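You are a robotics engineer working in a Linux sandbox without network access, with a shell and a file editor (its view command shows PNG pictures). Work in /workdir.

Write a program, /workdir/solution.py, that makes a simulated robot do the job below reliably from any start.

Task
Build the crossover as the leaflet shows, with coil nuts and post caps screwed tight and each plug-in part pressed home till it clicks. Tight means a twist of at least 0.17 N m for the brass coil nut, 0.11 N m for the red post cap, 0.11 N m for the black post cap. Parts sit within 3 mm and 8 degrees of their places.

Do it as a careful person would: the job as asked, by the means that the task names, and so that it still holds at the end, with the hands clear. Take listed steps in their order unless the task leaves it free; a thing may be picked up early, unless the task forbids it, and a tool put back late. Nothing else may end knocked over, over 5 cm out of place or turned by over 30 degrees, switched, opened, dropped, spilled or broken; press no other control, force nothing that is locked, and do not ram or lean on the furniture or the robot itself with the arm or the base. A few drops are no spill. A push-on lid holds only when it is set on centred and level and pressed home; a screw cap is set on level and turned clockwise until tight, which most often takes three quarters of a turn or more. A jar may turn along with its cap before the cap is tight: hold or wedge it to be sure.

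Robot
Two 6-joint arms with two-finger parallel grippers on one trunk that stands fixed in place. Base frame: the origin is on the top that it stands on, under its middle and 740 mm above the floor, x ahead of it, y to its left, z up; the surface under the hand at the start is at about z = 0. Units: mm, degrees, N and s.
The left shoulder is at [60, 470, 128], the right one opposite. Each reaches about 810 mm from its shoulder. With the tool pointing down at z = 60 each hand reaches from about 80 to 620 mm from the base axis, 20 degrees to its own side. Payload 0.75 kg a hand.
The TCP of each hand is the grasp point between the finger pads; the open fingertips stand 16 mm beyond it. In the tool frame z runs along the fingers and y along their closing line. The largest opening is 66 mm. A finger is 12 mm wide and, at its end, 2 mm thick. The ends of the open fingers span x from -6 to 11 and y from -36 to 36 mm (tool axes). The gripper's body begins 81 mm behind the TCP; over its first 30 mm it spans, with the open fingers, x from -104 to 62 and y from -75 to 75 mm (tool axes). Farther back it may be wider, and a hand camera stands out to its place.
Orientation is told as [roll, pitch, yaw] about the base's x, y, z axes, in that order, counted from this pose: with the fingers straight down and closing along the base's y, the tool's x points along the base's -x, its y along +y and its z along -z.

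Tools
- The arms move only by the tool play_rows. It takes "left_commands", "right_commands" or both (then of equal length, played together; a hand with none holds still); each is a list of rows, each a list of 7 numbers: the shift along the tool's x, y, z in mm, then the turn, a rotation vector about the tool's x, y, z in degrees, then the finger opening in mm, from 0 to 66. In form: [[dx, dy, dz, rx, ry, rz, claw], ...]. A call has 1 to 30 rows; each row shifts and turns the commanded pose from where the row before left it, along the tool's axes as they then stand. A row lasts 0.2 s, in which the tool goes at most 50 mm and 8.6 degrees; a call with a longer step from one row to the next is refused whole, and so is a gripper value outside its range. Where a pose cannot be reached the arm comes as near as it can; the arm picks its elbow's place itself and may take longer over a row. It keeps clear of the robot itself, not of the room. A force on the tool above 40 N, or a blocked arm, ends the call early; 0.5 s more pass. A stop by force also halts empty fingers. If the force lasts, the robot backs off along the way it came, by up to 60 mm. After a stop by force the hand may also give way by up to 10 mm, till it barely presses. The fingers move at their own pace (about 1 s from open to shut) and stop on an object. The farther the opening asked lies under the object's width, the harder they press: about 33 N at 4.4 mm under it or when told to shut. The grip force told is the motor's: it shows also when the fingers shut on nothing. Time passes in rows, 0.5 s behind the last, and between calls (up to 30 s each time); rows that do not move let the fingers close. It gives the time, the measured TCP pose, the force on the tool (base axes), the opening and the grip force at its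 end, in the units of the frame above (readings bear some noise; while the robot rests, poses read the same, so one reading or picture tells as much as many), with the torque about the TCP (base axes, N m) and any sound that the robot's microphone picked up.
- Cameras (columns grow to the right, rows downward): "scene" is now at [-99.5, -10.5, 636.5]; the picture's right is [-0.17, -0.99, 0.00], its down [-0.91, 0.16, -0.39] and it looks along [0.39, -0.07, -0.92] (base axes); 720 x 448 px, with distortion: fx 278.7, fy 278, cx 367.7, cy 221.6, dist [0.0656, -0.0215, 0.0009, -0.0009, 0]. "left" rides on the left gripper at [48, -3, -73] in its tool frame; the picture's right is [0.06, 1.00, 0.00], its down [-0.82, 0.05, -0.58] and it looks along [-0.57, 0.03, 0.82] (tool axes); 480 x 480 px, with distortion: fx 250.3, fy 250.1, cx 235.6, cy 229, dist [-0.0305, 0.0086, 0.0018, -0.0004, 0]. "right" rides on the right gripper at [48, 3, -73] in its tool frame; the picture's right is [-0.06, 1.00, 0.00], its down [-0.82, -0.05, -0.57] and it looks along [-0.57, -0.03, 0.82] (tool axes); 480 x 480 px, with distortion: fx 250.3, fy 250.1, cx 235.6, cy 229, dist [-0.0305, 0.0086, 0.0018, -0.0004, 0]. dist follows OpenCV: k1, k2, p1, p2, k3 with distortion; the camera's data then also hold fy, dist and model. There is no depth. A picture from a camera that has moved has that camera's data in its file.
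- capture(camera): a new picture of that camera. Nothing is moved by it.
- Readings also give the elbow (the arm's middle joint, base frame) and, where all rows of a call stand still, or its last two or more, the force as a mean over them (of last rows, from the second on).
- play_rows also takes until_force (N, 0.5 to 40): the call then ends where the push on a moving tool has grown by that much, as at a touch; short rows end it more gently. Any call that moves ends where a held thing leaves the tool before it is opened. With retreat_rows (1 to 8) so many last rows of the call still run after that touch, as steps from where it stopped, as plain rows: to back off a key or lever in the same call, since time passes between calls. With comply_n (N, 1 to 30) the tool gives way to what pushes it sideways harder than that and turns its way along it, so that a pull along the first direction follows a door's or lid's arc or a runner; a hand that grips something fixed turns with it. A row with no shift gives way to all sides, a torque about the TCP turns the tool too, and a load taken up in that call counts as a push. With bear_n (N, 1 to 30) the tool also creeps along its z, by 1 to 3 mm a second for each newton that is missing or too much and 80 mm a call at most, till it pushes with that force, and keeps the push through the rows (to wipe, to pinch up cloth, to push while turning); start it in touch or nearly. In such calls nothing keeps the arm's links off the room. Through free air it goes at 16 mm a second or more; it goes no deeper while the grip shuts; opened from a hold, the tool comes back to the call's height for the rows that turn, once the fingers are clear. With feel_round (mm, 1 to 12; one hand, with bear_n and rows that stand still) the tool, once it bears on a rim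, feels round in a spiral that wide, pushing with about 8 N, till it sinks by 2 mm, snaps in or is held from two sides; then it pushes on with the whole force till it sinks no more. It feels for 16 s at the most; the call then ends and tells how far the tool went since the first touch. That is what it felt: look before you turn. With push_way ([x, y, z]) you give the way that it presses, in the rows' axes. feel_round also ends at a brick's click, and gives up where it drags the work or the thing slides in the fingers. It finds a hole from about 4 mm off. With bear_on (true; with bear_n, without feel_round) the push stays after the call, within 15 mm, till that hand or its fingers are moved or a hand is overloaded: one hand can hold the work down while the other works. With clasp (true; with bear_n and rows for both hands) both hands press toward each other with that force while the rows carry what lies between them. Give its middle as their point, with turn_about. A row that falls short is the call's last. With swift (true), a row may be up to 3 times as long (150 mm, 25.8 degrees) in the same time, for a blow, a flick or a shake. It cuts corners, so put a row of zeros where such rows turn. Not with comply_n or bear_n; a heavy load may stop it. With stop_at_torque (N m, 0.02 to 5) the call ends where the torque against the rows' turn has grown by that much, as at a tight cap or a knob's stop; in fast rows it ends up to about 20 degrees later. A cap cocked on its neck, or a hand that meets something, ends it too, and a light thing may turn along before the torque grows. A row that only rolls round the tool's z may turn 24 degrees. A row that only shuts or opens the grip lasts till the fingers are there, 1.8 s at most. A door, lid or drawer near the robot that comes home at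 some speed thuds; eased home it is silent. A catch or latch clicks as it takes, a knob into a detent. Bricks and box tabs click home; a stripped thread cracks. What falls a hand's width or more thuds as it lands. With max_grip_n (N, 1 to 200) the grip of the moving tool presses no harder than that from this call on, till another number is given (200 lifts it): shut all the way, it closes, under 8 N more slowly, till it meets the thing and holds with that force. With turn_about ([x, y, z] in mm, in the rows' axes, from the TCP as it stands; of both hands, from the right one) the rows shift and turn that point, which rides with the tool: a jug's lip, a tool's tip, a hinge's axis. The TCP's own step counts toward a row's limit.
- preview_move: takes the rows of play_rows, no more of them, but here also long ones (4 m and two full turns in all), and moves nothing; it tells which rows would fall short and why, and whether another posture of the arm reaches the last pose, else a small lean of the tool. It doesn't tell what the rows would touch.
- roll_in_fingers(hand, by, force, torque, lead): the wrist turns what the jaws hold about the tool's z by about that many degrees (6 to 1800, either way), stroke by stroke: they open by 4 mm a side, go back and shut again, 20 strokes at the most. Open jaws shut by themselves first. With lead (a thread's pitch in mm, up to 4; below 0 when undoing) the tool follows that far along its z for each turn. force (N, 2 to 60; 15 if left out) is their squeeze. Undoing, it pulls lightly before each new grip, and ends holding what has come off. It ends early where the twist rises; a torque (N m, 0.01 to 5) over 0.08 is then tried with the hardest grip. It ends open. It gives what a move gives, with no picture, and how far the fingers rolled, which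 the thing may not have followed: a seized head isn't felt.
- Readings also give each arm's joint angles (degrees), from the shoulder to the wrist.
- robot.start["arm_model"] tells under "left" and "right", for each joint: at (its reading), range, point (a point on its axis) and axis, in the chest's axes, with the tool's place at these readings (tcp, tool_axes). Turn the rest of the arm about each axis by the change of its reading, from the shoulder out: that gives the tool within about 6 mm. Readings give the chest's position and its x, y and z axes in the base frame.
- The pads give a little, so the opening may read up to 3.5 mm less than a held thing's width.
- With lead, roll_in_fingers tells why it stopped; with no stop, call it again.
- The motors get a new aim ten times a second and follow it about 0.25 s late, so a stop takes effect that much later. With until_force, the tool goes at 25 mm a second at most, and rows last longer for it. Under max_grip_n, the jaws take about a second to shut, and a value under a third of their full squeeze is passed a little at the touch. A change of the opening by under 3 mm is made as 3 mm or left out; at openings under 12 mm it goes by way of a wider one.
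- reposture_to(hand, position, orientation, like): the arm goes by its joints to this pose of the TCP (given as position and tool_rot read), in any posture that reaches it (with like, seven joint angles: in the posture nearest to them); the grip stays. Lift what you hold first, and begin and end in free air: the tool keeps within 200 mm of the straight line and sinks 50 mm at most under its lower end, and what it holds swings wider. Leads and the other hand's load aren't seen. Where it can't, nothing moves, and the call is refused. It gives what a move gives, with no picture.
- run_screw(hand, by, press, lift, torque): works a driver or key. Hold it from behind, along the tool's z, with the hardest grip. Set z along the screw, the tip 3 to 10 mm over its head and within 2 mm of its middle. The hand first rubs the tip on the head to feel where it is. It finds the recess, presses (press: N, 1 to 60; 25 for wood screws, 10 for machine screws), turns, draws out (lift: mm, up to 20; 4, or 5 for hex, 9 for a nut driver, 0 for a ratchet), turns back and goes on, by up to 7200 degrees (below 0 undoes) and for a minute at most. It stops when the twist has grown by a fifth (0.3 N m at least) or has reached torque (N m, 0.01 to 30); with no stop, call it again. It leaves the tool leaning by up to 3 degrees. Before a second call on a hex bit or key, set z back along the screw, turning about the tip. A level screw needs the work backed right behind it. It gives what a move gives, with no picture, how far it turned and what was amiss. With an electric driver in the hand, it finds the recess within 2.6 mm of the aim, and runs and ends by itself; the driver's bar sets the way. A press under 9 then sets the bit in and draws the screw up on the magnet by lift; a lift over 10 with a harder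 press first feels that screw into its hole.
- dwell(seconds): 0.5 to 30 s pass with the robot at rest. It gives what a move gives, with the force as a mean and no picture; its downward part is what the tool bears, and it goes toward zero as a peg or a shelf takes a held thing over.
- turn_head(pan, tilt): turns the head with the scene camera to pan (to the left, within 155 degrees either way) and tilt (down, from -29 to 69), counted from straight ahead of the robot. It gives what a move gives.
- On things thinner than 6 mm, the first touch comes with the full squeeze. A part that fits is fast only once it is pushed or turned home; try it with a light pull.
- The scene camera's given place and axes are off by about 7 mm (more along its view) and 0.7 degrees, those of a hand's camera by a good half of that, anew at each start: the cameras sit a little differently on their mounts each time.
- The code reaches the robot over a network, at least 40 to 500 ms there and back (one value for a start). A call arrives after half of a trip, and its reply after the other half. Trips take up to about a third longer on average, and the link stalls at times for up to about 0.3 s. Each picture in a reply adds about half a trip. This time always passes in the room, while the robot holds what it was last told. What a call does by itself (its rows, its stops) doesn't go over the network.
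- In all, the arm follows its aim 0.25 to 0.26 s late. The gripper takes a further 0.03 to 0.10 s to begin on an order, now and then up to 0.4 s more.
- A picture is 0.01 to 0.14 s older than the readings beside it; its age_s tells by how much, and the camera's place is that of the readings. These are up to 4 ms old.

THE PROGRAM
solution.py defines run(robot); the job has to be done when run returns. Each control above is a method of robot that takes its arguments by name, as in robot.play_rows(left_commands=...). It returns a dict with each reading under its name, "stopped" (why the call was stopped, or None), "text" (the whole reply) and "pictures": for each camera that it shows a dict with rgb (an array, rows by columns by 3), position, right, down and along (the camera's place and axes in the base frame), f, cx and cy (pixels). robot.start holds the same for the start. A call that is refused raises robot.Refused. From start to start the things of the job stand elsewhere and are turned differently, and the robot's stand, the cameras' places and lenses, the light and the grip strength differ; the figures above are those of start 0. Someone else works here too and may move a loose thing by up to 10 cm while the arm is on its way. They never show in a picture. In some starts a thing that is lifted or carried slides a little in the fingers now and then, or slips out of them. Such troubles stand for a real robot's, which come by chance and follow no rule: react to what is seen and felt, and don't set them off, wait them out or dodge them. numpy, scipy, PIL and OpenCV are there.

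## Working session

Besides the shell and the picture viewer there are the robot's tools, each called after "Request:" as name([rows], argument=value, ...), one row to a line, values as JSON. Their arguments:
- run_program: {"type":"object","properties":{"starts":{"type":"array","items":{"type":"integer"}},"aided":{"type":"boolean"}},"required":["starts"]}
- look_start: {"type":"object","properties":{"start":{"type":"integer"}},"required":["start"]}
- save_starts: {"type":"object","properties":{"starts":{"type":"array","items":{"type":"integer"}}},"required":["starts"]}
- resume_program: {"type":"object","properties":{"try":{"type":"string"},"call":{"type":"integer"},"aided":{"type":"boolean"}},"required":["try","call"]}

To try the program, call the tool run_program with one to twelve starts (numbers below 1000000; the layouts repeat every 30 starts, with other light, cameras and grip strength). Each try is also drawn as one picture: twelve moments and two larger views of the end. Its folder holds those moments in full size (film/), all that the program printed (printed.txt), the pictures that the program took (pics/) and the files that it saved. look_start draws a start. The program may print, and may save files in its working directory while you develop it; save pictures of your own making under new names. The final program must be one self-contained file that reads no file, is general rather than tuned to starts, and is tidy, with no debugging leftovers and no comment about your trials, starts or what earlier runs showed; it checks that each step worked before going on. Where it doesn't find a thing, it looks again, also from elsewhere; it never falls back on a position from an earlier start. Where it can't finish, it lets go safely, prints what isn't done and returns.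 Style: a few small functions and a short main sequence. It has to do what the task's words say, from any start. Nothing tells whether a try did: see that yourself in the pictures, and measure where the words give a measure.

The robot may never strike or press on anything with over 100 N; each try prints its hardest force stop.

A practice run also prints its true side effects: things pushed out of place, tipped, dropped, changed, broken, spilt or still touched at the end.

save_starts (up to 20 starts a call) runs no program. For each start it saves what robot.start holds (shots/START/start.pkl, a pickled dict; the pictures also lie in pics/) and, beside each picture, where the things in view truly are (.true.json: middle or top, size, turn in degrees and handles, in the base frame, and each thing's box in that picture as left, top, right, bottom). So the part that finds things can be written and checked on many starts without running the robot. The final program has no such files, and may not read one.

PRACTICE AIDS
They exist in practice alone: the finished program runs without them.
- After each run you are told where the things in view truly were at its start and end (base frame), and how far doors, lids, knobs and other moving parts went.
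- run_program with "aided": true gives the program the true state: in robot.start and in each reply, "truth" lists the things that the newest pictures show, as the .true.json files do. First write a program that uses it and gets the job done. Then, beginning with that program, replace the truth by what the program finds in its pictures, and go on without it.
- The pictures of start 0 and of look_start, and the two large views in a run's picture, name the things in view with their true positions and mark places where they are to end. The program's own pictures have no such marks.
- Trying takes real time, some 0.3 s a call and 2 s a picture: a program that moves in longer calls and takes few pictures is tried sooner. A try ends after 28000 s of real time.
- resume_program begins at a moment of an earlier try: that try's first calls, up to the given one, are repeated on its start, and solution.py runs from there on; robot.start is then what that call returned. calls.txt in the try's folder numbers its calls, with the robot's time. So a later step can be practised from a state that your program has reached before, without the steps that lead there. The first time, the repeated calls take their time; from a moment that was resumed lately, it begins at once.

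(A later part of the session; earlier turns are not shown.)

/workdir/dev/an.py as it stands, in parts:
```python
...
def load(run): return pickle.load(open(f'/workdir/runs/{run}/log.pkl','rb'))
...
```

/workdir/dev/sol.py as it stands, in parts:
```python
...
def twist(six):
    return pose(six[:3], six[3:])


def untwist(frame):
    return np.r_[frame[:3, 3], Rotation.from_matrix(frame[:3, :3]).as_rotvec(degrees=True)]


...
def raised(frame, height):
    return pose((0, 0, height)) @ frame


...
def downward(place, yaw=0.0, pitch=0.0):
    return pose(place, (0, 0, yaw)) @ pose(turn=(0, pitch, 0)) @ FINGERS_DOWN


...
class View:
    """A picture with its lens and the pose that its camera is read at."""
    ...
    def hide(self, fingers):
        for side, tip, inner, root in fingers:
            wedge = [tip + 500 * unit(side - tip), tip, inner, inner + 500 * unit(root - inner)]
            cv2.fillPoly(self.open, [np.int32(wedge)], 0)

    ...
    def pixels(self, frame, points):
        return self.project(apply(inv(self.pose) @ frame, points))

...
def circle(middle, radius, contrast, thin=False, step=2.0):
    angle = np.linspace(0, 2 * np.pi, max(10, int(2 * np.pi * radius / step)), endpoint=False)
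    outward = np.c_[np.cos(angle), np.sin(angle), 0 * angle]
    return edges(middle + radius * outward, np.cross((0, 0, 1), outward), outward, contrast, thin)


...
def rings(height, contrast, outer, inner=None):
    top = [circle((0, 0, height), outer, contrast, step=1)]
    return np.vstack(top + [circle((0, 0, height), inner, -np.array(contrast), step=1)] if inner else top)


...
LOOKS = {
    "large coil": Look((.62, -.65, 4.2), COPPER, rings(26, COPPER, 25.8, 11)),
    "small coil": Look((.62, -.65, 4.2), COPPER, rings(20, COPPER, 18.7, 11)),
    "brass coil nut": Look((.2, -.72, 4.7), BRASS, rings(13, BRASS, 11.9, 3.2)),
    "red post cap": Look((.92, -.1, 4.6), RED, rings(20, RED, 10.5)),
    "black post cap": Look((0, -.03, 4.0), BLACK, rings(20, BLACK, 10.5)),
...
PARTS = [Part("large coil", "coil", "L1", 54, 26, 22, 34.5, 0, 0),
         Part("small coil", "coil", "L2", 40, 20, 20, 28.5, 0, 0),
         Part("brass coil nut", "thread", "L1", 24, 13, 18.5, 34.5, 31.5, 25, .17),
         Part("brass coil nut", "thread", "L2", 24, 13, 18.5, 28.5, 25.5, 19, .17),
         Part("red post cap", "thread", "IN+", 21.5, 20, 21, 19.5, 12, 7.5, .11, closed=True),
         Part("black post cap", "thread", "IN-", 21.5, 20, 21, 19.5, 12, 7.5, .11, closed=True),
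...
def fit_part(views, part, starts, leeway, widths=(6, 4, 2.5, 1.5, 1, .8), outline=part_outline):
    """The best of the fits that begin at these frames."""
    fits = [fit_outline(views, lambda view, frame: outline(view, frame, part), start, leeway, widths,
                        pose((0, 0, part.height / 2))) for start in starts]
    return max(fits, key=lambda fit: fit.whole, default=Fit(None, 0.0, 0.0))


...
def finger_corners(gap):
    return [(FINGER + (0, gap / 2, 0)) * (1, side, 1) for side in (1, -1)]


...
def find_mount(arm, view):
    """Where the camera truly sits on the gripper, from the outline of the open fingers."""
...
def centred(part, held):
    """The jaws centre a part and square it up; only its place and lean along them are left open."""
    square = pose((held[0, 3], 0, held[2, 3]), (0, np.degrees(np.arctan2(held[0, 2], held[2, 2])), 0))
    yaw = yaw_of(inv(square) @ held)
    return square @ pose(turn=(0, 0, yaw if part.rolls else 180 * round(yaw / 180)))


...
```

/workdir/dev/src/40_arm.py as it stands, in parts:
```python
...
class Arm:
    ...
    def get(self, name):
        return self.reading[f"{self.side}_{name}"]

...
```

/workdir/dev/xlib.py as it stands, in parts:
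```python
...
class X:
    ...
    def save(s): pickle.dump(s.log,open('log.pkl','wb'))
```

View /tmp/m432.png

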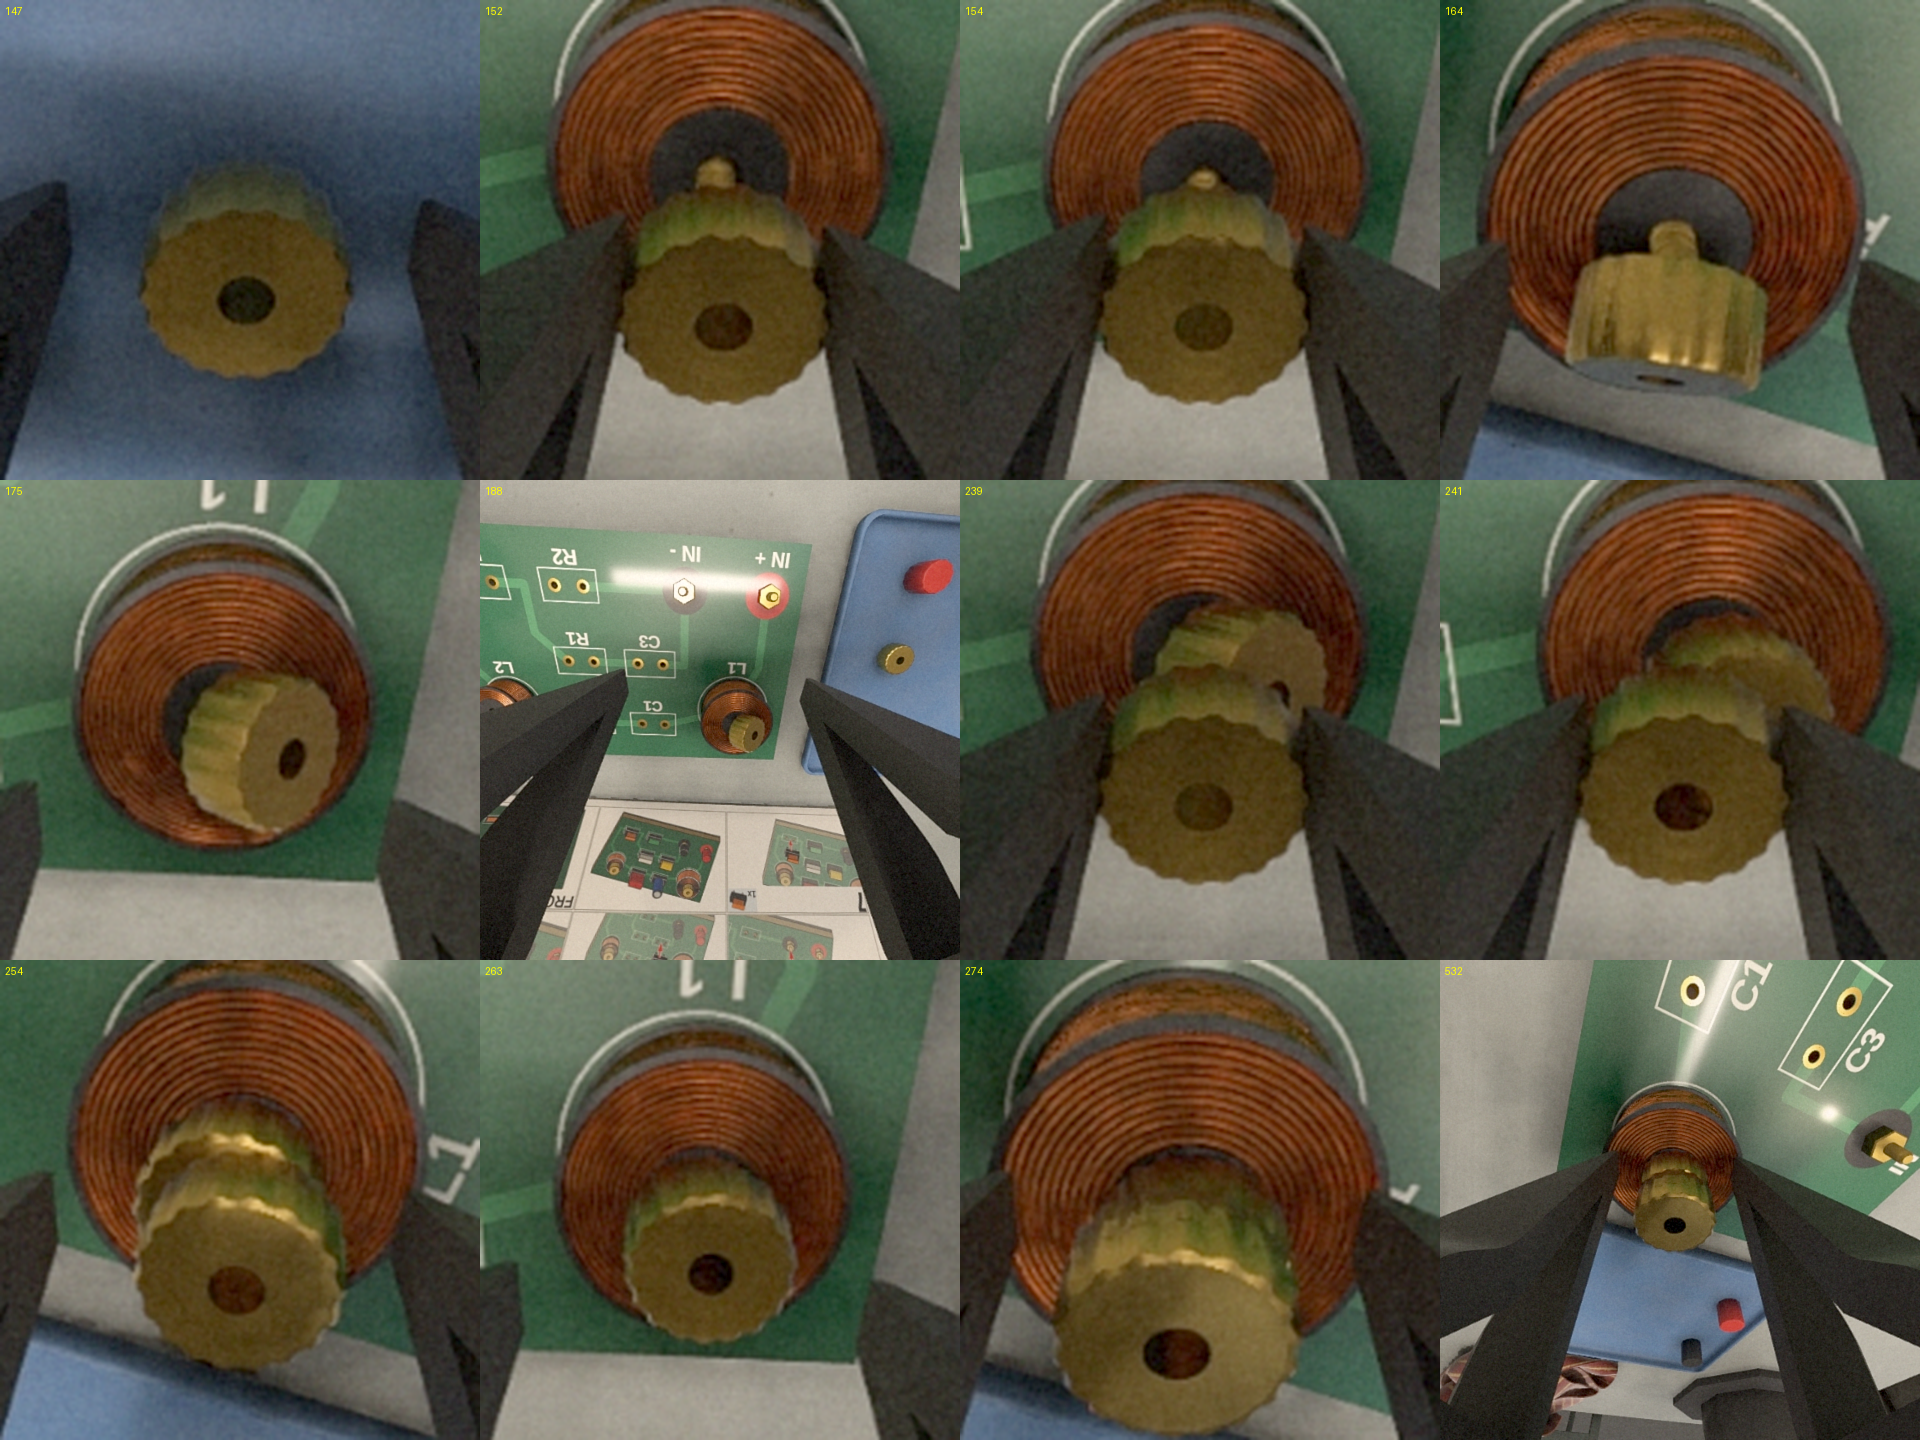

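```bash
cd /workdir/dev; cat xcheck.py; cat logwrap.py; cat build.sh; cat xnone.py; cat xshort.py
```

```text
import glob, pickle, sys, traceback
np.set_printoptions(precision=2, suppress=True, linewidth=200)
class Past:
    def __init__(self, robot, start): self._r, self.start, self.Refused = robot, start, robot.Refused
    def __getattr__(self, n): return getattr(self._r, n)
def which(robot):
    runs=[(abs(float(open(f).read().split('\n')[-2].split()[1])-robot.start['clock']),f) for f in glob.glob('/workdir/runs/%s_start*/calls.txt'%RUN)]
    cands=[int(f.split('_start')[1].split('/')[0]) for d,f in sorted(runs) if d<1.5]
    def off(n):
        s=pickle.load(open(f'/workdir/shots/{n}/start.pkl','rb')); return norm(np.subtract(s['chest position'],robot.start['chest position']))+norm(np.subtract(s['chest axes'],robot.start['chest axes']))*100
    return min(cands,key=off)
def seen(robot,side,part,at):
    T=[t for t in robot.capture(camera=side).get('truth') or [] if t['name']==part.name]
    return min(T,key=lambda t:norm(np.subtract(t['centre'][:2],at[:2]))) if T else {'yaw':np.nan,'centre':[0,0,0]}
def check(robot):
    n=which(robot); print('START',n)
    past=Past(robot,pickle.load(open(f'/workdir/shots/{n}/start.pkl','rb')))
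    arms=Arm(past,'left'),Arm(past,'right')
    for a in arms: a.reading=robot.start; a.opening=66; a.catch_up()
    T={(t['name'],t['centre'][1]>robot.start.get('y',0)) :t for t in robot.capture(camera='scene')['truth']}
    LEFT[:]=['%s %s %s/%s'%(t['name'],[int(c) for c in t['centre']],t.get('yaw'),t.get('tilt')) for t in T.values() if not any(w in t['name'] for w in ('tray','cloth','leaflet'))]
    bench=Bench(*arms)
    for part in PARTS[2:6]:
        arm=bench.left if SPOTS[part.spot][0]<-40 else bench.right
        height=inspect(bench,arm,part); frame=bench.place(part,part.seat)
        grasp(bench,arm,part,frame,None); regrip2(bench,arm,part)
        y0=seen(robot,arm.side,part,frame[:3,3]); print(part.name,part.spot,'left at',y0['yaw'],y0['centre'])
        for name,step,count in [('back',-3,13),('on',2.5,26)]:
            out=[]
            for _ in range(count):
                arm.roll(step,3); t=seen(robot,arm.side,part,frame[:3,3]); d=(y0['yaw']-t['yaw']+45)%90-45 if abs((y0['yaw']-t['yaw']+180)%360-180)>60 else (y0['yaw']-t['yaw']+180)%360-180
                out.append('%+.0f:%.2f'%(d,arm.get('moment')[2]))
                if step>0 and (d>4 or arm.get('moment')[2]>.42): break
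            print('  ',name,' '.join(out))
        withdraw(arm,part)
def regrip2(bench,arm,part):
    let_go(arm,part); height_on_spot(bench,arm,part)
    arm.settle(downward(bench.place(part, part.seat + part.grasp + 1)[:3, 3], yaw_of(arm.pose())), (.5, .5, 1.5), 8); arm.grip(0)
def run(robot):
    try: check(robot)
    except BaseException: traceback.print_exc(file=sys.stdout)
def sight_board(view, guess, span, turn):
    start = match_board(view, guess, span, range(-turn, turn + 1, 3))
    fit = fit_outline([view], lambda *_: PRINT, start, (10, 10, 10, 4, 4, 4))
    return fit.frame if fit.share > .36 and fit.whole > .12 else None
_cal=calibrate
def calibrate(*a):
    r=_cal(*a); print('  cal %.2f'%r); return r/2
LEFT=[]
def run(robot):
    try: check(robot)
    except BaseException: traceback.print_exc(file=sys.stdout)
    print('AS LEFT:','; '.join(LEFT))

import pickle, time, functools, traceback, sys
np.set_printoptions(precision=2, suppress=True, linewidth=200)
LOG = []; STAGE=['']; CUR=[None]; ARMS=[]; BENCH=None; TOWORLD=np.eye(4); LAST={}
class Spy:
    def __init__(self, robot):
        self._r = robot; self.start = robot.start; self.Refused = robot.Refused; self.last_truth = robot.start.get("truth"); self.n = 0
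    def __getattr__(self, name):
        f = getattr(self._r, name)
        def g(**k):
            r = f(**k); self.n += 1
            if r.get("truth"): self.last_truth = r["truth"]
            if name != "capture":
                LOG.append(dict(kind=name, n=self.n, args=k, stage='/'.join(STAGE[2:]), reply={a: b for a, b in r.items() if a not in ("pictures", "truth", "text")}))
                x=[l for l in r["text"].split("\n") if l and not l.startswith(("clock", "left_", "right_", "chest", "head", "left joints", "right joints", "stops so far"))]
                if r['stopped'] or x: print(f'[{self.n}]      ** {STAGE[-1]}',x)
            return r
        return g
def savelog(): pickle.dump(LOG, open("log.pkl", "wb"))
def nowtruth(name=None): return [t for t in ROBOT.last_truth or [] if name is None or t['name']==name]
def tfr(t,part):
    c=apply(TOWORLD,t['centre']); z=np.mean(t['foot_top_z'])-part.height/2+(6 if part.kind=='plug' else 0)
    return pose((c[0],c[1],z),(0,0,t['yaw']%180 if part.kind=='plug' else 0))
def vs_truth(part,frame):
    T=nowtruth(part.name)
    if not T or frame is None: return ''
    t=min(T,key=lambda t:norm(tfr(t,part)[:3,3]-frame[:3,3])); f=tfr(t,part); d=frame[:3,3]-f[:3,3]
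    return 'err %s'%np.round(d,1)+(' yaw %.0f'%(untwist(frame)[5]-untwist(f)[5]) if part.kind=='plug' else '')+' tilt %s'%t.get('tilt')
def fmt(x):
    if isinstance(x,np.ndarray) and x.shape==(4,4): return str(np.round(untwist(x),1))
    if isinstance(x,Part): return x.name+'/'+x.spot
    if isinstance(x,Fit): return 'fit %.2f %.2f '%(x.share,x.whole)+fmt(x.frame)
    if isinstance(x,Arm): return x.side[0]
    if isinstance(x,(Bench,View)): return ''
    if isinstance(x,tuple): return ' '.join(map(fmt,x))
    return str(np.round(x,1)) if isinstance(x,(np.ndarray,float)) else str(x)
def traced(f,show=True):
    @functools.wraps(f)
    def g(*a,**k):
        STAGE.append(f.__name__)
        for x in a:
            if isinstance(x,Part): CUR[0]=x
        try:
            if f.__name__=='install': mark(a[1].spot+a[1].kind)
            r=f(*a,**k)
            if show: print(f'[{ROBOT.n}]',' '*len(STAGE),f.__name__,*[fmt(x) for x in a if isinstance(x,(Arm,Part))],'->',fmt(r),*([fmt(a[1].held)] if f.__name__=='grasp' else []))
            return r
        finally: STAGE.pop()
    return g
_look=Arm.look
def look_logged(self):
    v=_look(self)
    LOG.append(dict(kind='view',side=self.side,view={k:x for k,x in v.__dict__.items() if k not in('rgb','open')},tag='/'.join(STAGE[2:]),clock=self.reading['clock'],truth=ROBOT.last_truth,mount=self.mount,
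        part=tuple(CUR[0] or ()),n=ROBOT.n,board=BENCH.board if BENCH and hasattr(BENCH,'board') else None,held=self.held))
    for t in nowtruth():
        if 'tilt' not in t or t['name']=='brass coil nut' or (CUR[0] and t['name']==CUR[0].name and self.get('grip_force')>5): LAST.pop(t['name'],None); continue
        o=LAST.get(t['name'])
        if o and (norm(np.subtract(o['centre'],t['centre']))>2.5 or abs(o['tilt']-t['tilt'])>3): print('      !! MOVED',t['name'],o['centre'],'->',t['centre'],'yaw',o['yaw'],t['yaw'],'tilt',t['tilt'],STAGE[2:])
        LAST[t['name']]=t
    return v
Arm.look=look_logged
_fit_part=fit_part
def fit_part(view,part,starts,*a):
    f=_fit_part(view,part,starts,*a); x=''; view=view[0]
    if STAGE[-1]=='fit_fallen': return f
    if STAGE[-1]=='sight' and len(starts)==1: return f
    elif STAGE[-1]=='sight':
        arm=[m for m in ARMS if m.opening==0][0]; x='slide '+fmt(inv(arm.held)@centred(part,inv(view.tool)@f.frame))+' held '+vs_truth(part,view.tool@arm.held)+' gap %.1f'%view.gap
    else: x=vs_truth(part,f.frame)
    print(f'[{ROBOT.n}]          {STAGE[-1]} whole %.2f'%f.whole,x); LOG.append(dict(kind='fit',stage=STAGE[-1],part=tuple(part),fit=tuple(f),n=ROBOT.n)); return f
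_press=Arm.press
def press_logged(self,goal,force,**o):
    r=_press(self,goal,force,**o)
    if STAGE[-1]!='creep': print(f'[{ROBOT.n}]        press {force} off',self.pose()[:3,3]-goal[:3,3],'F',self.get('contact_force'))
    return r
Arm.press=press_logged
_roll=Arm.roll
def roll_logged(self,angle,rate,*a,**o):
    w=self.wound(); r=_roll(self,angle,rate,*a,**o)
    if self.get('grip_force')>5: print(f'[{ROBOT.n}]        roll {self.wound()-w:.0f} to {self.wound():.0f} p',apply(inv(BENCH.board),self.pose()[:3,3])-spot(CUR[0].spot,CUR[0].grasp),'Mz',self.get('moment')[2],'gap',self.get('finger_gap'),self.get('grip_force'))
    return r
Arm.roll=roll_logged
def mark(tag):
    LOG.append(dict(kind='mark',tag=tag,n=ROBOT.n,arms=[{k:(v.copy() if hasattr(v,'copy') else v) for k,v in a.__dict__.items() if k not in('robot','reading')} for a in ARMS[:2]],world=(BENCH.board,TOWORLD),
        bench={k:v for k,v in BENCH.__dict__.items() if k not in('left','right')},
        readings=[{k:v for k,v in a.reading.items() if k not in('pictures','truth')} for a in ARMS[:2]])); print('MARK',tag,ROBOT.n,'t=%.0f'%max(a.reading['clock'] for a in ARMS))
def restore(run,tag):
    global TOWORLD,BENCH
    m=[e for e in pickle.load(open(f'/workdir/runs/{run}/log.pkl','rb')) if e['kind']=='mark' and e['tag']==tag][0]
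    BENCH=Bench.__new__(Bench); BENCH.__dict__.update(m['bench']); TOWORLD=m['world'][1]; ROBOT.n=m['n']
    for d,r in zip(m['arms'],m['readings']):
        a=Arm.__new__(Arm); a.__dict__.update(d); a.robot=ROBOT; a.reading=r; ARMS.append(a)
    BENCH.left,BENCH.right=ARMS; return BENCH
_bench=Bench.__init__
def bench_logged(self,left,right):
    global BENCH,TOWORLD
    ARMS[:]=left,right; BENCH=self; _bench(self,left,right)
    tb=nowtruth('crossover board') or [t for t in ROBOT.start.get('truth') or [] if t['name']=='crossover board']
    if tb: TOWORLD=self.board@inv(pose((*tb[0]['centre'][:2],BOARD_TOP),(0,0,-90)))
    LOG.append(dict(kind='world',toworld=TOWORLD,board=self.board)); print('board',self.board[:3,3],[a.offsets for a in ARMS])
Bench.__init__=bench_logged
_see=Bench.see_board
def see_logged(self,view):
    b=self.board; f=fit_outline([view], lambda *_: PRINT, self.board, (3, 3, .5, .2, .2, 1)); t=nowtruth('crossover board'); d=untwist(inv(b)@f.frame)[[0,1,2,5]]
    if f.share<.55 or norm(d)>1.2: print('          board %.2f %.2f'%(f.share,f.whole),'moved',d,'vs truth',f.frame[:2,3]-apply(TOWORLD,t[0]['centre'])[:2] if t else '')
    _see(self,view)
Bench.see_board=see_logged
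def true_place(part,near):
    T=[t for e in LOG[::-1] if e['kind']=='view' for t in e['truth'] or [] if t['name']==part.name][:1 if 'nut' not in part.name else 6]
    return min(((apply(TOWORLD,t['centre']),t) for t in T),key=lambda x:norm(x[0]-near)) if T else (np.zeros(3),{})
_examine=examine
_merit=merit; MERIT=[0]
def merit(v,p,f): MERIT[:]=_merit(v,p,f),f.whole; return MERIT[0]
def examine(bench,arm,part,place):
    MERIT[:]=[0]; r=_examine(bench,arm,part,place); MERIT[0]=r[0]; print('        merit',np.array(MERIT),end=''); c,t=true_place(part,place); print('        candidate',place,'off truth',place-c,'tilt',t.get('tilt'),
        *(['centre err',apply(r[1],(0,0,(part.height-(12 if part.kind=='plug' else 0))/2))-c,'tilt %.0f'%np.degrees(np.arccos(min(1,r[1][2,2])))] if r[0]>.5 else [])); return r
TRACE=['hunt','creep','lay_aside','pick_fallen','hand_over','search','grasp','engage','set_down','tighten','install','height_on_spot','calibrate','free_hands','slip_in']
QUIET=['fit_fallen','examine','close_in','carry','sight','regrip','screw_home','click_home','slide_home','let_go','travel','refit','pick','withdraw','inspect']
def begin(robot):
    global ROBOT
    ROBOT=Spy(robot)
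    for n in TRACE: globals()[n]=traced(globals()[n])
    for n in QUIET: globals()[n]=traced(globals()[n],False)
    for k in FASTEN: FASTEN[k]=globals()[FASTEN[k].__name__]
    return ROBOT
_run=run
def run(robot):
    try: _run(begin(robot))
    except BaseException: traceback.print_exc(file=sys.stdout)
    finally: savelog(); print('\n'*3000)
#!/bin/bash
# build.sh            -> final program;  build.sh exp.py -> program + experiment (its run() wins)
cd /workdir/dev; cat src/*.py > /workdir/solution.py
if [ -n "$1" ]; then cat logwrap.py "$@" >> /workdir/solution.py; fi
cat src/*.py > sol.py
python3 -m py_compile /workdir/solution.py && rm -rf /workdir/__pycache__

ATTEMPTS=5
PLANS={10:[('plain',0),('flip',2),('drop',5)],11:[('narrow',7),('drop',8)],13:[('drop',1),('drop',3),('drop',9)],14:[('drop',4),('drop',5),('narrow',9)],16:[('drop',1),('drop',10)],25:[('drop',4),('drop',11)]}
```

```bash
cd /workdir; cat > solution.py <<'E'
import numpy as np
def run(robot):
    def show(tag, r):
        T=[t for t in robot.capture(camera='left')['truth'] if 'nut' in t['name'] and t['centre'][2]>40]
        print(tag, r['clock'], r['left_position'], r['left_tool_rot'], 'F', r['left_contact_force'], 'M', r['left_moment'], 'gap', r['left_finger_gap'], r['left_joint angles'][-1], r.get('heard'), r.get('stopped'), [{k:v for k,v in t.items() if k not in ('name','box','size')} for t in T])
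    r=robot.start; show('start', r)
    if r['clock']<230:
        angle=160+r['left_joint angles'][-1]; n=int(np.ceil(angle/22))
        for i in range(n):
            r=robot.play_rows(left_commands=[[0,0,angle/360/n,0,0,angle/n,0]]); show('roll',r)
    r=robot.play_rows(left_commands=[[0,0,0,0,0,0,43]]); show('open',r)
    r=robot.dwell(seconds=1); show('dwell',r)
E
```

```text
(no output)
```

Request:
resume_program(try="053_start432", call=131, aided=true)

```text
start 432: the program ran to its end; ended at 242 s after 25 calls; force stops 0; side effects: none; picture: runs/054_start432/film.png
truly, at the start (base frame, mm): large coil middle [350.0, 327.0, 18.0], turned -90.0 degrees; small coil middle [350.0, 239.0, 15.0], turned -90.0 degrees; brass coil nut middle [278.0, 325.0, 12.0], turned -90.0 degrees; brass coil nut middle [278.0, 245.0, 12.0], turned -90.0 degrees; blue plug-in capacitor middle [345.0, -304.0, 37.0], turned -104.0 degrees; red capacitor middle [225.0, -275.0, 32.0], turned -104.0 degrees; yellow capacitor middle [285.0, -290.0, 27.0], turned -104.0 degrees; white resistor middle [364.0, -226.0, 25.0], turned -104.0 degrees; green resistor middle [243.0, -197.0, 24.0], turned -104.0 degrees; orange fuse middle [304.0, -212.0, 27.0], turned -104.0 degrees; red post cap middle [218.0, 245.0, 15.0], turned -90.0 degrees; black post cap middle [218.0, 325.0, 15.0], turned -90.0 degrees; grey parts tray middle [294.0, -251.0, 10.0], turned -104.0 degrees; crossover board middle [290.0, 25.0, 29.0], turned -90.0 degrees; crossover leaflet middle [544.0, 48.0, 133.0], turned -91.0 degrees; blue parts tray middle [290.0, 285.0, 7.0], turned -90.0 degrees
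truly, at the end (base frame, mm): large coil middle [326.0, 114.0, 35.0], turned -90.0 degrees; small coil middle [326.0, -66.0, 32.0], turned -90.0 degrees; brass coil nut middle [319.0, 132.0, 60.0], turned 22.0 degrees; brass coil nut middle [278.0, 245.0, 12.0], turned -90.0 degrees; blue plug-in capacitor middle [345.0, -304.0, 37.0], turned -104.0 degrees; red capacitor middle [225.0, -275.0, 32.0], turned -104.0 degrees; yellow capacitor middle [285.0, -290.0, 27.0], turned -104.0 degrees; white resistor middle [364.0, -226.0, 25.0], turned -104.0 degrees; green resistor middle [243.0, -197.0, 24.0], turned -104.0 degrees; orange fuse middle [304.0, -212.0, 27.0], turned -104.0 degrees; red post cap middle [218.0, 245.0, 15.0], turned -90.0 degrees; black post cap middle [218.0, 325.0, 15.0], turned -90.0 degrees; crossover board middle [290.0, 25.0, 29.0], turned -90.0 degrees; grey parts tray middle [294.0, -251.0, 10.0], turned -104.0 degrees; blue parts tray middle [290.0, 285.0, 7.0], turned -90.0 degrees; crossover leaflet middle [544.0, 48.0, 133.0], turned -91.0 degrees
 'foot_top_z': [62.0, 77.0]}]
roll 230.3 [325.0, 114.8, 77.9] [-0.3, 2.1, -23.7] F [2.2, -0.9, 1.1] M [0.04, 0.07, 0.01] gap 23.8 28.5 None None [{'centre': [323.0, 116.0, 69.0], 'yaw': -111.0, 'tilt': 3, 'foot_top_z': [61.0, 76.0]}]
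roll 231.5 [324.2, 115.4, 77.4] [-1.1, 2.1, -44.7] F [-1.7, 1.2, -0.5] M [-0.1, -0.03, 0.0] gap 23.8 7.5 None None [{'centre': [323.0, 117.0, 68.0], 'yaw': -132.0, 'tilt': 3, 'foot_top_z': [61.0, 76.0]}]
roll 232.4 [324.4, 115.3, 77.2] [-1.7, 1.5, -65.4] F [1.1, -0.2, 1.0] M [0.02, 0.07, -0.01] gap 23.8 -13.2 None None [{'centre': [323.0, 117.0, 68.0], 'yaw': -152.0, 'tilt': 3, 'foot_top_z': [61.0, 75.0]}]
roll 233.4 [324.4, 115.4, 77.0] [-2.1, 0.8, -86.3] F [0.1, 1.0, 0.2] M [0.0, 0.03, -0.01] gap 23.8 -34.1 None None [{'centre': [324.0, 117.0, 68.0], 'yaw': -174.0, 'tilt': 3, 'foot_top_z': [60.0, 75.0]}]
roll 234.3 [324.2, 115.6, 76.9] [-2.4, 0.1, -107.0] F [0.0, 1.1, 0.0] M [-0.05, -0.01, -0.01] gap 23.8 -54.8 None None [{'centre': [324.0, 117.0, 68.0], 'yaw': 166.0, 'tilt': 3, 'foot_top_z': [60.0, 75.0]}]
roll 235.2 [324.3, 115.5, 76.7] [-2.3, -0.7, -128.0] F [0.0, 0.9, -0.4] M [-0.01, -0.02, -0.01] gap 23.8 -75.8 None None [{'centre': [324.0, 117.0, 68.0], 'yaw': 145.0, 'tilt': 3, 'foot_top_z': [60.0, 75.0]}]
roll 236.2 [324.4, 115.5, 76.6] [-1.8, -1.5, -149.0] F [-0.7, 0.3, -0.2] M [0.0, 0.0, 0.04] gap 23.8 -96.8 None None [{'centre': [325.0, 117.0, 67.0], 'yaw': 124.0, 'tilt': 3, 'foot_top_z': [60.0, 75.0]}]
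roll 237.1 [324.4, 115.6, 76.5] [-1.2, -2.0, -169.5] F [-0.2, 0.7, 0.0] M [-0.03, 0.04, 0.01] gap 23.8 -117.4 None None [{'centre': [325.0, 117.0, 67.0], 'yaw': 103.0, 'tilt': 3, 'foot_top_z': [60.0, 75.0]}]
roll 238.0 [324.4, 115.6, 76.4] [-0.4, -2.4, 169.3] F [0.6, 0.4, 0.4] M [-0.02, -0.02, 0.0] gap 23.8 -138.5 None None [{'centre': [325.0, 116.0, 67.0], 'yaw': 82.0, 'tilt': 3, 'foot_top_z': [60.0, 74.0]}]
roll 238.9 [324.4, 115.6, 76.3] [0.4, -2.3, 148.4] F [-1.3, 0.8, 0.3] M [0.04, -0.01, -0.03] gap 23.8 -159.4 None None [{'centre': [325.0, 116.0, 67.0], 'yaw': 61.0, 'tilt': 3, 'foot_top_z': [60.0, 74.0]}]
open 240.1 [324.7, 115.2, 76.2] [0.5, -2.2, 147.8] F [1.7, -0.5, -0.2] M [0.05, 0.08, 0.02] gap 42.8 -160.0 None None [{'centre': [319.0, 132.0, 60.0], 'yaw': 22.0, 'tilt': 90, 'foot_top_z': [43.0, 77.0]}]
dwell 241.8 [324.5, 115.3, 75.9] [0.5, -2.2, 147.8] F [0.4, -0.6, 0.5] M [0.05, 0.03, 0.02] gap 42.8 -160.0 None None [{'centre': [319.0, 132.0, 60.0], 'yaw': 22.0, 'tilt': 90, 'foot_top_z': [43.0, 77.0]}]
```

```bash
cd /workdir; head -3 runs/054_start432/printed.txt; python3 - <<'E'
import json
for n in (145,147,152,154): print(json.load(open(f'runs/053_start432/pics/{n}_left.json')))
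E
```

```text
start 229.4 [325.0, 114.7, 78.9] [0.4, 2.0, -3.4] F [0.0, 0.7, 0.6] M [-0.03, -0.03, 0.01] gap 23.8 48.8 None None [{'centre': [323.0, 115.0, 70.0], 'yaw': -90.0, 'tilt': 3, 'foot_top_z': [62.0, 77.0]}]
roll 230.3 [325.0, 114.8, 77.9] [-0.3, 2.1, -23.7] F [2.2, -0.9, 1.1] M [0.04, 0.07, 0.01] gap 23.8 28.5 None None [{'centre': [323.0, 116.0, 69.0], 'yaw': -111.0, 'tilt': 3, 'foot_top_z': [61.0, 76.0]}]
roll 231.5 [324.2, 115.4, 77.4] [-1.1, 2.1, -44.7] F [-1.7, 1.2, -0.5] M [-0.1, -0.03, 0.0] gap 23.8 7.5 None None [{'centre': [323.0, 117.0, 68.0], 'yaw': -132.0, 'tilt': 3, 'foot_top_z': [61.0, 76.0]}]
{'position': [229.5, 325.4, 108.9], 'right': [-0.0033, 1.0, 0.0015], 'down': [0.8118, 0.0018, 0.5838], 'along': [0.5838, 0.0031, -0.8118], 'f': 250.3, 'cx': 235.6, 'cy': 229.0, 'fy': 250.1, 'dist': [-0.0305, 0.0086, 0.0018, -0.0004, 0], 'model': 'radial', 'age_s': 0.039}
{'position': [229.7, 324.9, 94.0], 'right': [-0.0018, 1.0, -0.0004], 'down': [0.8134, 0.0017, 0.5817], 'along': [0.5817, 0.0007, -0.8134], 'f': 250.3, 'cx': 235.6, 'cy': 229.0, 'fy': 250.1, 'dist': [-0.0305, 0.0086, 0.0018, -0.0004, 0], 'model': 'radial', 'age_s': 0.04}
{'position': [278.9, 111.8, 162.8], 'right': [-0.0068, 0.9999, 0.0079], 'down': [0.8122, 0.001, 0.5834], 'along': [0.5834, 0.0104, -0.8121], 'f': 250.3, 'cx': 235.6, 'cy': 229.0, 'fy': 250.1, 'dist': [-0.0305, 0.0086, 0.0018, -0.0004, 0], 'model': 'radial', 'age_s': 0.025}
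{'position': [279.5, 111.6, 168.8], 'right': [0.0032, 1.0, 0.0001], 'down': [0.8316, -0.0028, 0.5554], 'along': [0.5554, -0.0017, -0.8316], 'f': 250.3, 'cx': 235.6, 'cy': 229.0, 'fy': 250.1, 'dist': [-0.0305, 0.0086, 0.0018, -0.0004, 0], 'model': 'radial', 'age_s': 0.04}
```

```bash
cd /workdir; cp dev/final_v9.py solution.py; cd dev; cat > u1.py <<'E'
import json, pickle, sys, glob
from sol import *
from PIL import Image
np.set_printoptions(precision=2, suppress=True, linewidth=200)
def load(run,n):
    j=json.load(open(f'/workdir/runs/{run}/pics/{n}.json')); j['rgb']=np.array(Image.open(f'/workdir/runs/{run}/pics/{n}.png').convert('RGB')); return View(j)
class A: pass
a=A(); a.read_mount=twist([47.64,-2.74,-72.98,-28.10,-26.44,83.65])
run='053_start432'
ms=[]
for n in ('004','006','009','011'):
    v=load(run,n+'_left'); v.gap=66; ms.append(find_mount(a,v)); print(ms[-1])
mount=a.read_mount@twist(np.median([m[0] for m in ms],0))
part=PARTS[2]
def prep(n,gap):
    v=load(run,n+'_left'); v.tool=v.read@inv(a.read_mount); v.pose=v.tool@mount; v.gap=gap
    v.hide([v.pixels(v.tool,c) for c in finger_corners(gap)]); return v
v=prep('147',43); held=inv(downward((0,0,part.grasp)))
f=fit_part([v],part,[v.tool@held],(4,4,.2,.1,.1,1.5)); held=centred(part,inv(v.tool)@f.frame); print(f.whole,untwist(held))
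ims=[]
for n in ('152','154','239','241'):
    v=prep(n,23.8); frame=v.tool@held
    stayed=fit_part([v],part,[frame],(.4,.4,.2,.1,.2,.1),(1.5,1,.8))
    im=np.ascontiguousarray(cv2.resize(v.rgb[120:280,155:315],(480,480),interpolation=cv2.INTER_CUBIC).clip(0,255)**.7*255**.3).astype(np.uint8)
    def draw(fr,c):
        for p in v.pixels(fr,LOOKS[part.name].rings[:,:3]): cv2.circle(im,(int((p[0]-155+.5)*3),int((p[1]-120+.5)*3)),1,c,-1)
    print(n,'stayed %.2f'%stayed.whole); draw(stayed.frame,(0,255,0))
    for drop in (0,4,8,12):
        s=fit_part([v],part,[raised(frame,-drop)],(.8,.3,3,.2,3,.1),(3,2,1.5,1,.8)); print('  ',drop,'%.2f'%s.whole,untwist(inv(frame)@s.frame))
    s=fit_part([v],part,[raised(frame,-d) for d in (0,4,8,12)],(.8,.3,3,.2,3,.1),(3,2,1.5,1,.8)); draw(s.frame,(255,0,255)); ims.append(im)
Image.fromarray(np.hstack(ims)).save('/tmp/u1.png')
E
python3 u1.py; ls ../runs/*/log.pkl | tr '\n' ' '
```

```text
(array([-0.34, -6.  ,  4.47, -0.04,  0.15,  0.24]), np.float64(0.8372303554035491))
(array([-0.33, -5.99,  4.44, -0.04,  0.16,  0.27]), np.float64(0.843166482558151))
(array([-0.33, -6.1 ,  4.58, -0.06,  0.15,  0.26]), np.float64(0.8547567420402092))
(array([-0.32, -6.08,  4.5 , -0.07,  0.14,  0.23]), np.float64(0.8542271815338935))
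0.7637015723839704 [  -0.53    0.     18.68   -0.   -179.98   -0.  ]
152 stayed 0.26
   0 0.51 [-0.12  0.07 -2.23  0.04  6.23 -0.  ]
   4 0.43 [-0.64  0.07 -0.69 -0.02 -6.59 -0.  ]
   8 0.34 [-0.9   0.1  -5.33 -0.02 -1.15 -0.  ]
   12 0.47 [  0.73   0.25 -14.35  -0.    -2.31  -0.  ]
154 stayed 0.26
   0 0.42 [-0.81  0.02 -0.61 -0.02 -5.29 -0.  ]
   4 0.40 [-0.72  0.01 -0.77 -0.01 -4.62 -0.  ]
   8 0.33 [-0.31  0.21 -4.15 -0.04 -1.93 -0.  ]
   12 0.37 [  0.73   0.35 -14.31  -0.04   2.12   0.  ]
239 stayed 0.26
   0 0.45 [-0.52  0.13 -1.81 -0.07  6.71  0.  ]
   4 0.40 [-0.16  0.06 -1.04  0.01 -8.77  0.  ]
   8 0.38 [-0.67 -0.36 -4.07  0.01 -3.06  0.  ]
   12 0.37 [-0.2   0.19 -8.8   0.02  1.83 -0.  ]
241 stayed 0.27
   0 0.43 [-0.39  0.03 -1.77 -0.    5.38  0.  ]
   4 0.42 [ 0.09 -0.01 -1.42  0.01 -7.29  0.  ]
   8 0.39 [ 0.43 -0.05 -4.75  0.   -7.99  0.  ]
   12 0.43 [ -0.44  -0.1  -13.47   0.03   5.82  -0.  ]
../runs/004_start0/log.pkl ../runs/005_start0/log.pkl ../runs/005_start3/log.pkl ../runs/005_start5/log.pkl ../runs/006_start0/log.pkl ../runs/007_start3/log.pkl ../runs/007_start5/log.pkl ../runs/008_start3/log.pkl ../runs/008_start5/log.pkl ../runs/009_start3/log.pkl ../runs/010_start3/log.pkl ../runs/011_start3/log.pkl ../runs/012_start0/log.pkl ../runs/012_start5/log.pkl ../runs/012_start7/log.pkl ../runs/013_start5/log.pkl ../runs/014_start5/log.pkl ../runs/015_start5/log.pkl ../runs/016_start5/log.pkl ../runs/017_start3/log.pkl ../runs/018_start3/log.pkl ../runs/019_start3/log.pkl ../runs/020_start3/log.pkl ../runs/021_start3/log.pkl ../runs/022_start3/log.pkl ../runs/023_start3/log.pkl ../runs/024_start3/log.pkl ../runs/025_start3/log.pkl ../runs/026_start12/log.pkl ../runs/026_start19/log.pkl ../runs/026_start22/log.pkl ../runs/026_start4/log.pkl ../runs/026_start5/log.pkl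 ../runs/026_start8/log.pkl ../runs/027_start15/log.pkl ../runs/027_start4/log.pkl ../runs/027_start8/log.pkl ../runs/027_start9/log.pkl ../runs/028_start33/log.pkl ../runs/028_start35/log.pkl ../runs/028_start38/log.pkl ../runs/028_start4/log.pkl ../runs/028_start45/log.pkl ../runs/028_start52/log.pkl ../runs/030_start60/log.pkl ../runs/030_start64/log.pkl ../runs/030_start65/log.pkl ../runs/030_start68/log.pkl ../runs/031_start70/log.pkl ../runs/031_start74/log.pkl ../runs/031_start76/log.pkl ../runs/031_start85/log.pkl ../runs/031_start87/log.pkl ../runs/031_start89/log.pkl ../runs/032_start100/log.pkl ../runs/032_start101/log.pkl ../runs/032_start103/log.pkl ../runs/032_start104/log.pkl ../runs/032_start106/log.pkl ../runs/032_start107/log.pkl ../runs/033_start130/log.pkl ../runs/033_start131/log.pkl ../runs/033_start133/log.pkl ../runs/033_start134/log.pkl ../runs/033_start136/log.pkl ../runs/033_start145/log.pkl ../runs/034_start145/log.pkl ../runs/035_start130/log.pkl ../runs/035_start131/log.pkl ../runs/035_start133/log.pkl ../runs/035_start134/log.pkl ../runs/035_start136/log.pkl ../runs/035_start145/log.pkl ../runs/036_start130/log.pkl ../runs/036_start131/log.pkl ../runs/036_start133/log.pkl ../runs/036_start134/log.pkl ../runs/036_start136/log.pkl ../runs/036_start145/log.pkl ../runs/037_start130/log.pkl ../runs/037_start134/log.pkl ../runs/037_start145/log.pkl ../runs/037_start150/log.pkl ../runs/037_start151/log.pkl ../runs/037_start152/log.pkl ../runs/037_start156/log.pkl ../runs/037_start157/log.pkl ../runs/037_start159/log.pkl ../runs/037_start168/log.pkl ../runs/037_start170/log.pkl ../runs/037_start171/log.pkl ../runs/038_start151/log.pkl ../runs/038_start153/log.pkl ../runs/038_start154/log.pkl ../runs/038_start157/log.pkl ../runs/038_start161/log.pkl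 ../runs/038_start163/log.pkl ../runs/038_start167/log.pkl ../runs/038_start172/log.pkl ../runs/038_start173/log.pkl ../runs/038_start174/log.pkl ../runs/038_start176/log.pkl ../runs/038_start178/log.pkl 
```

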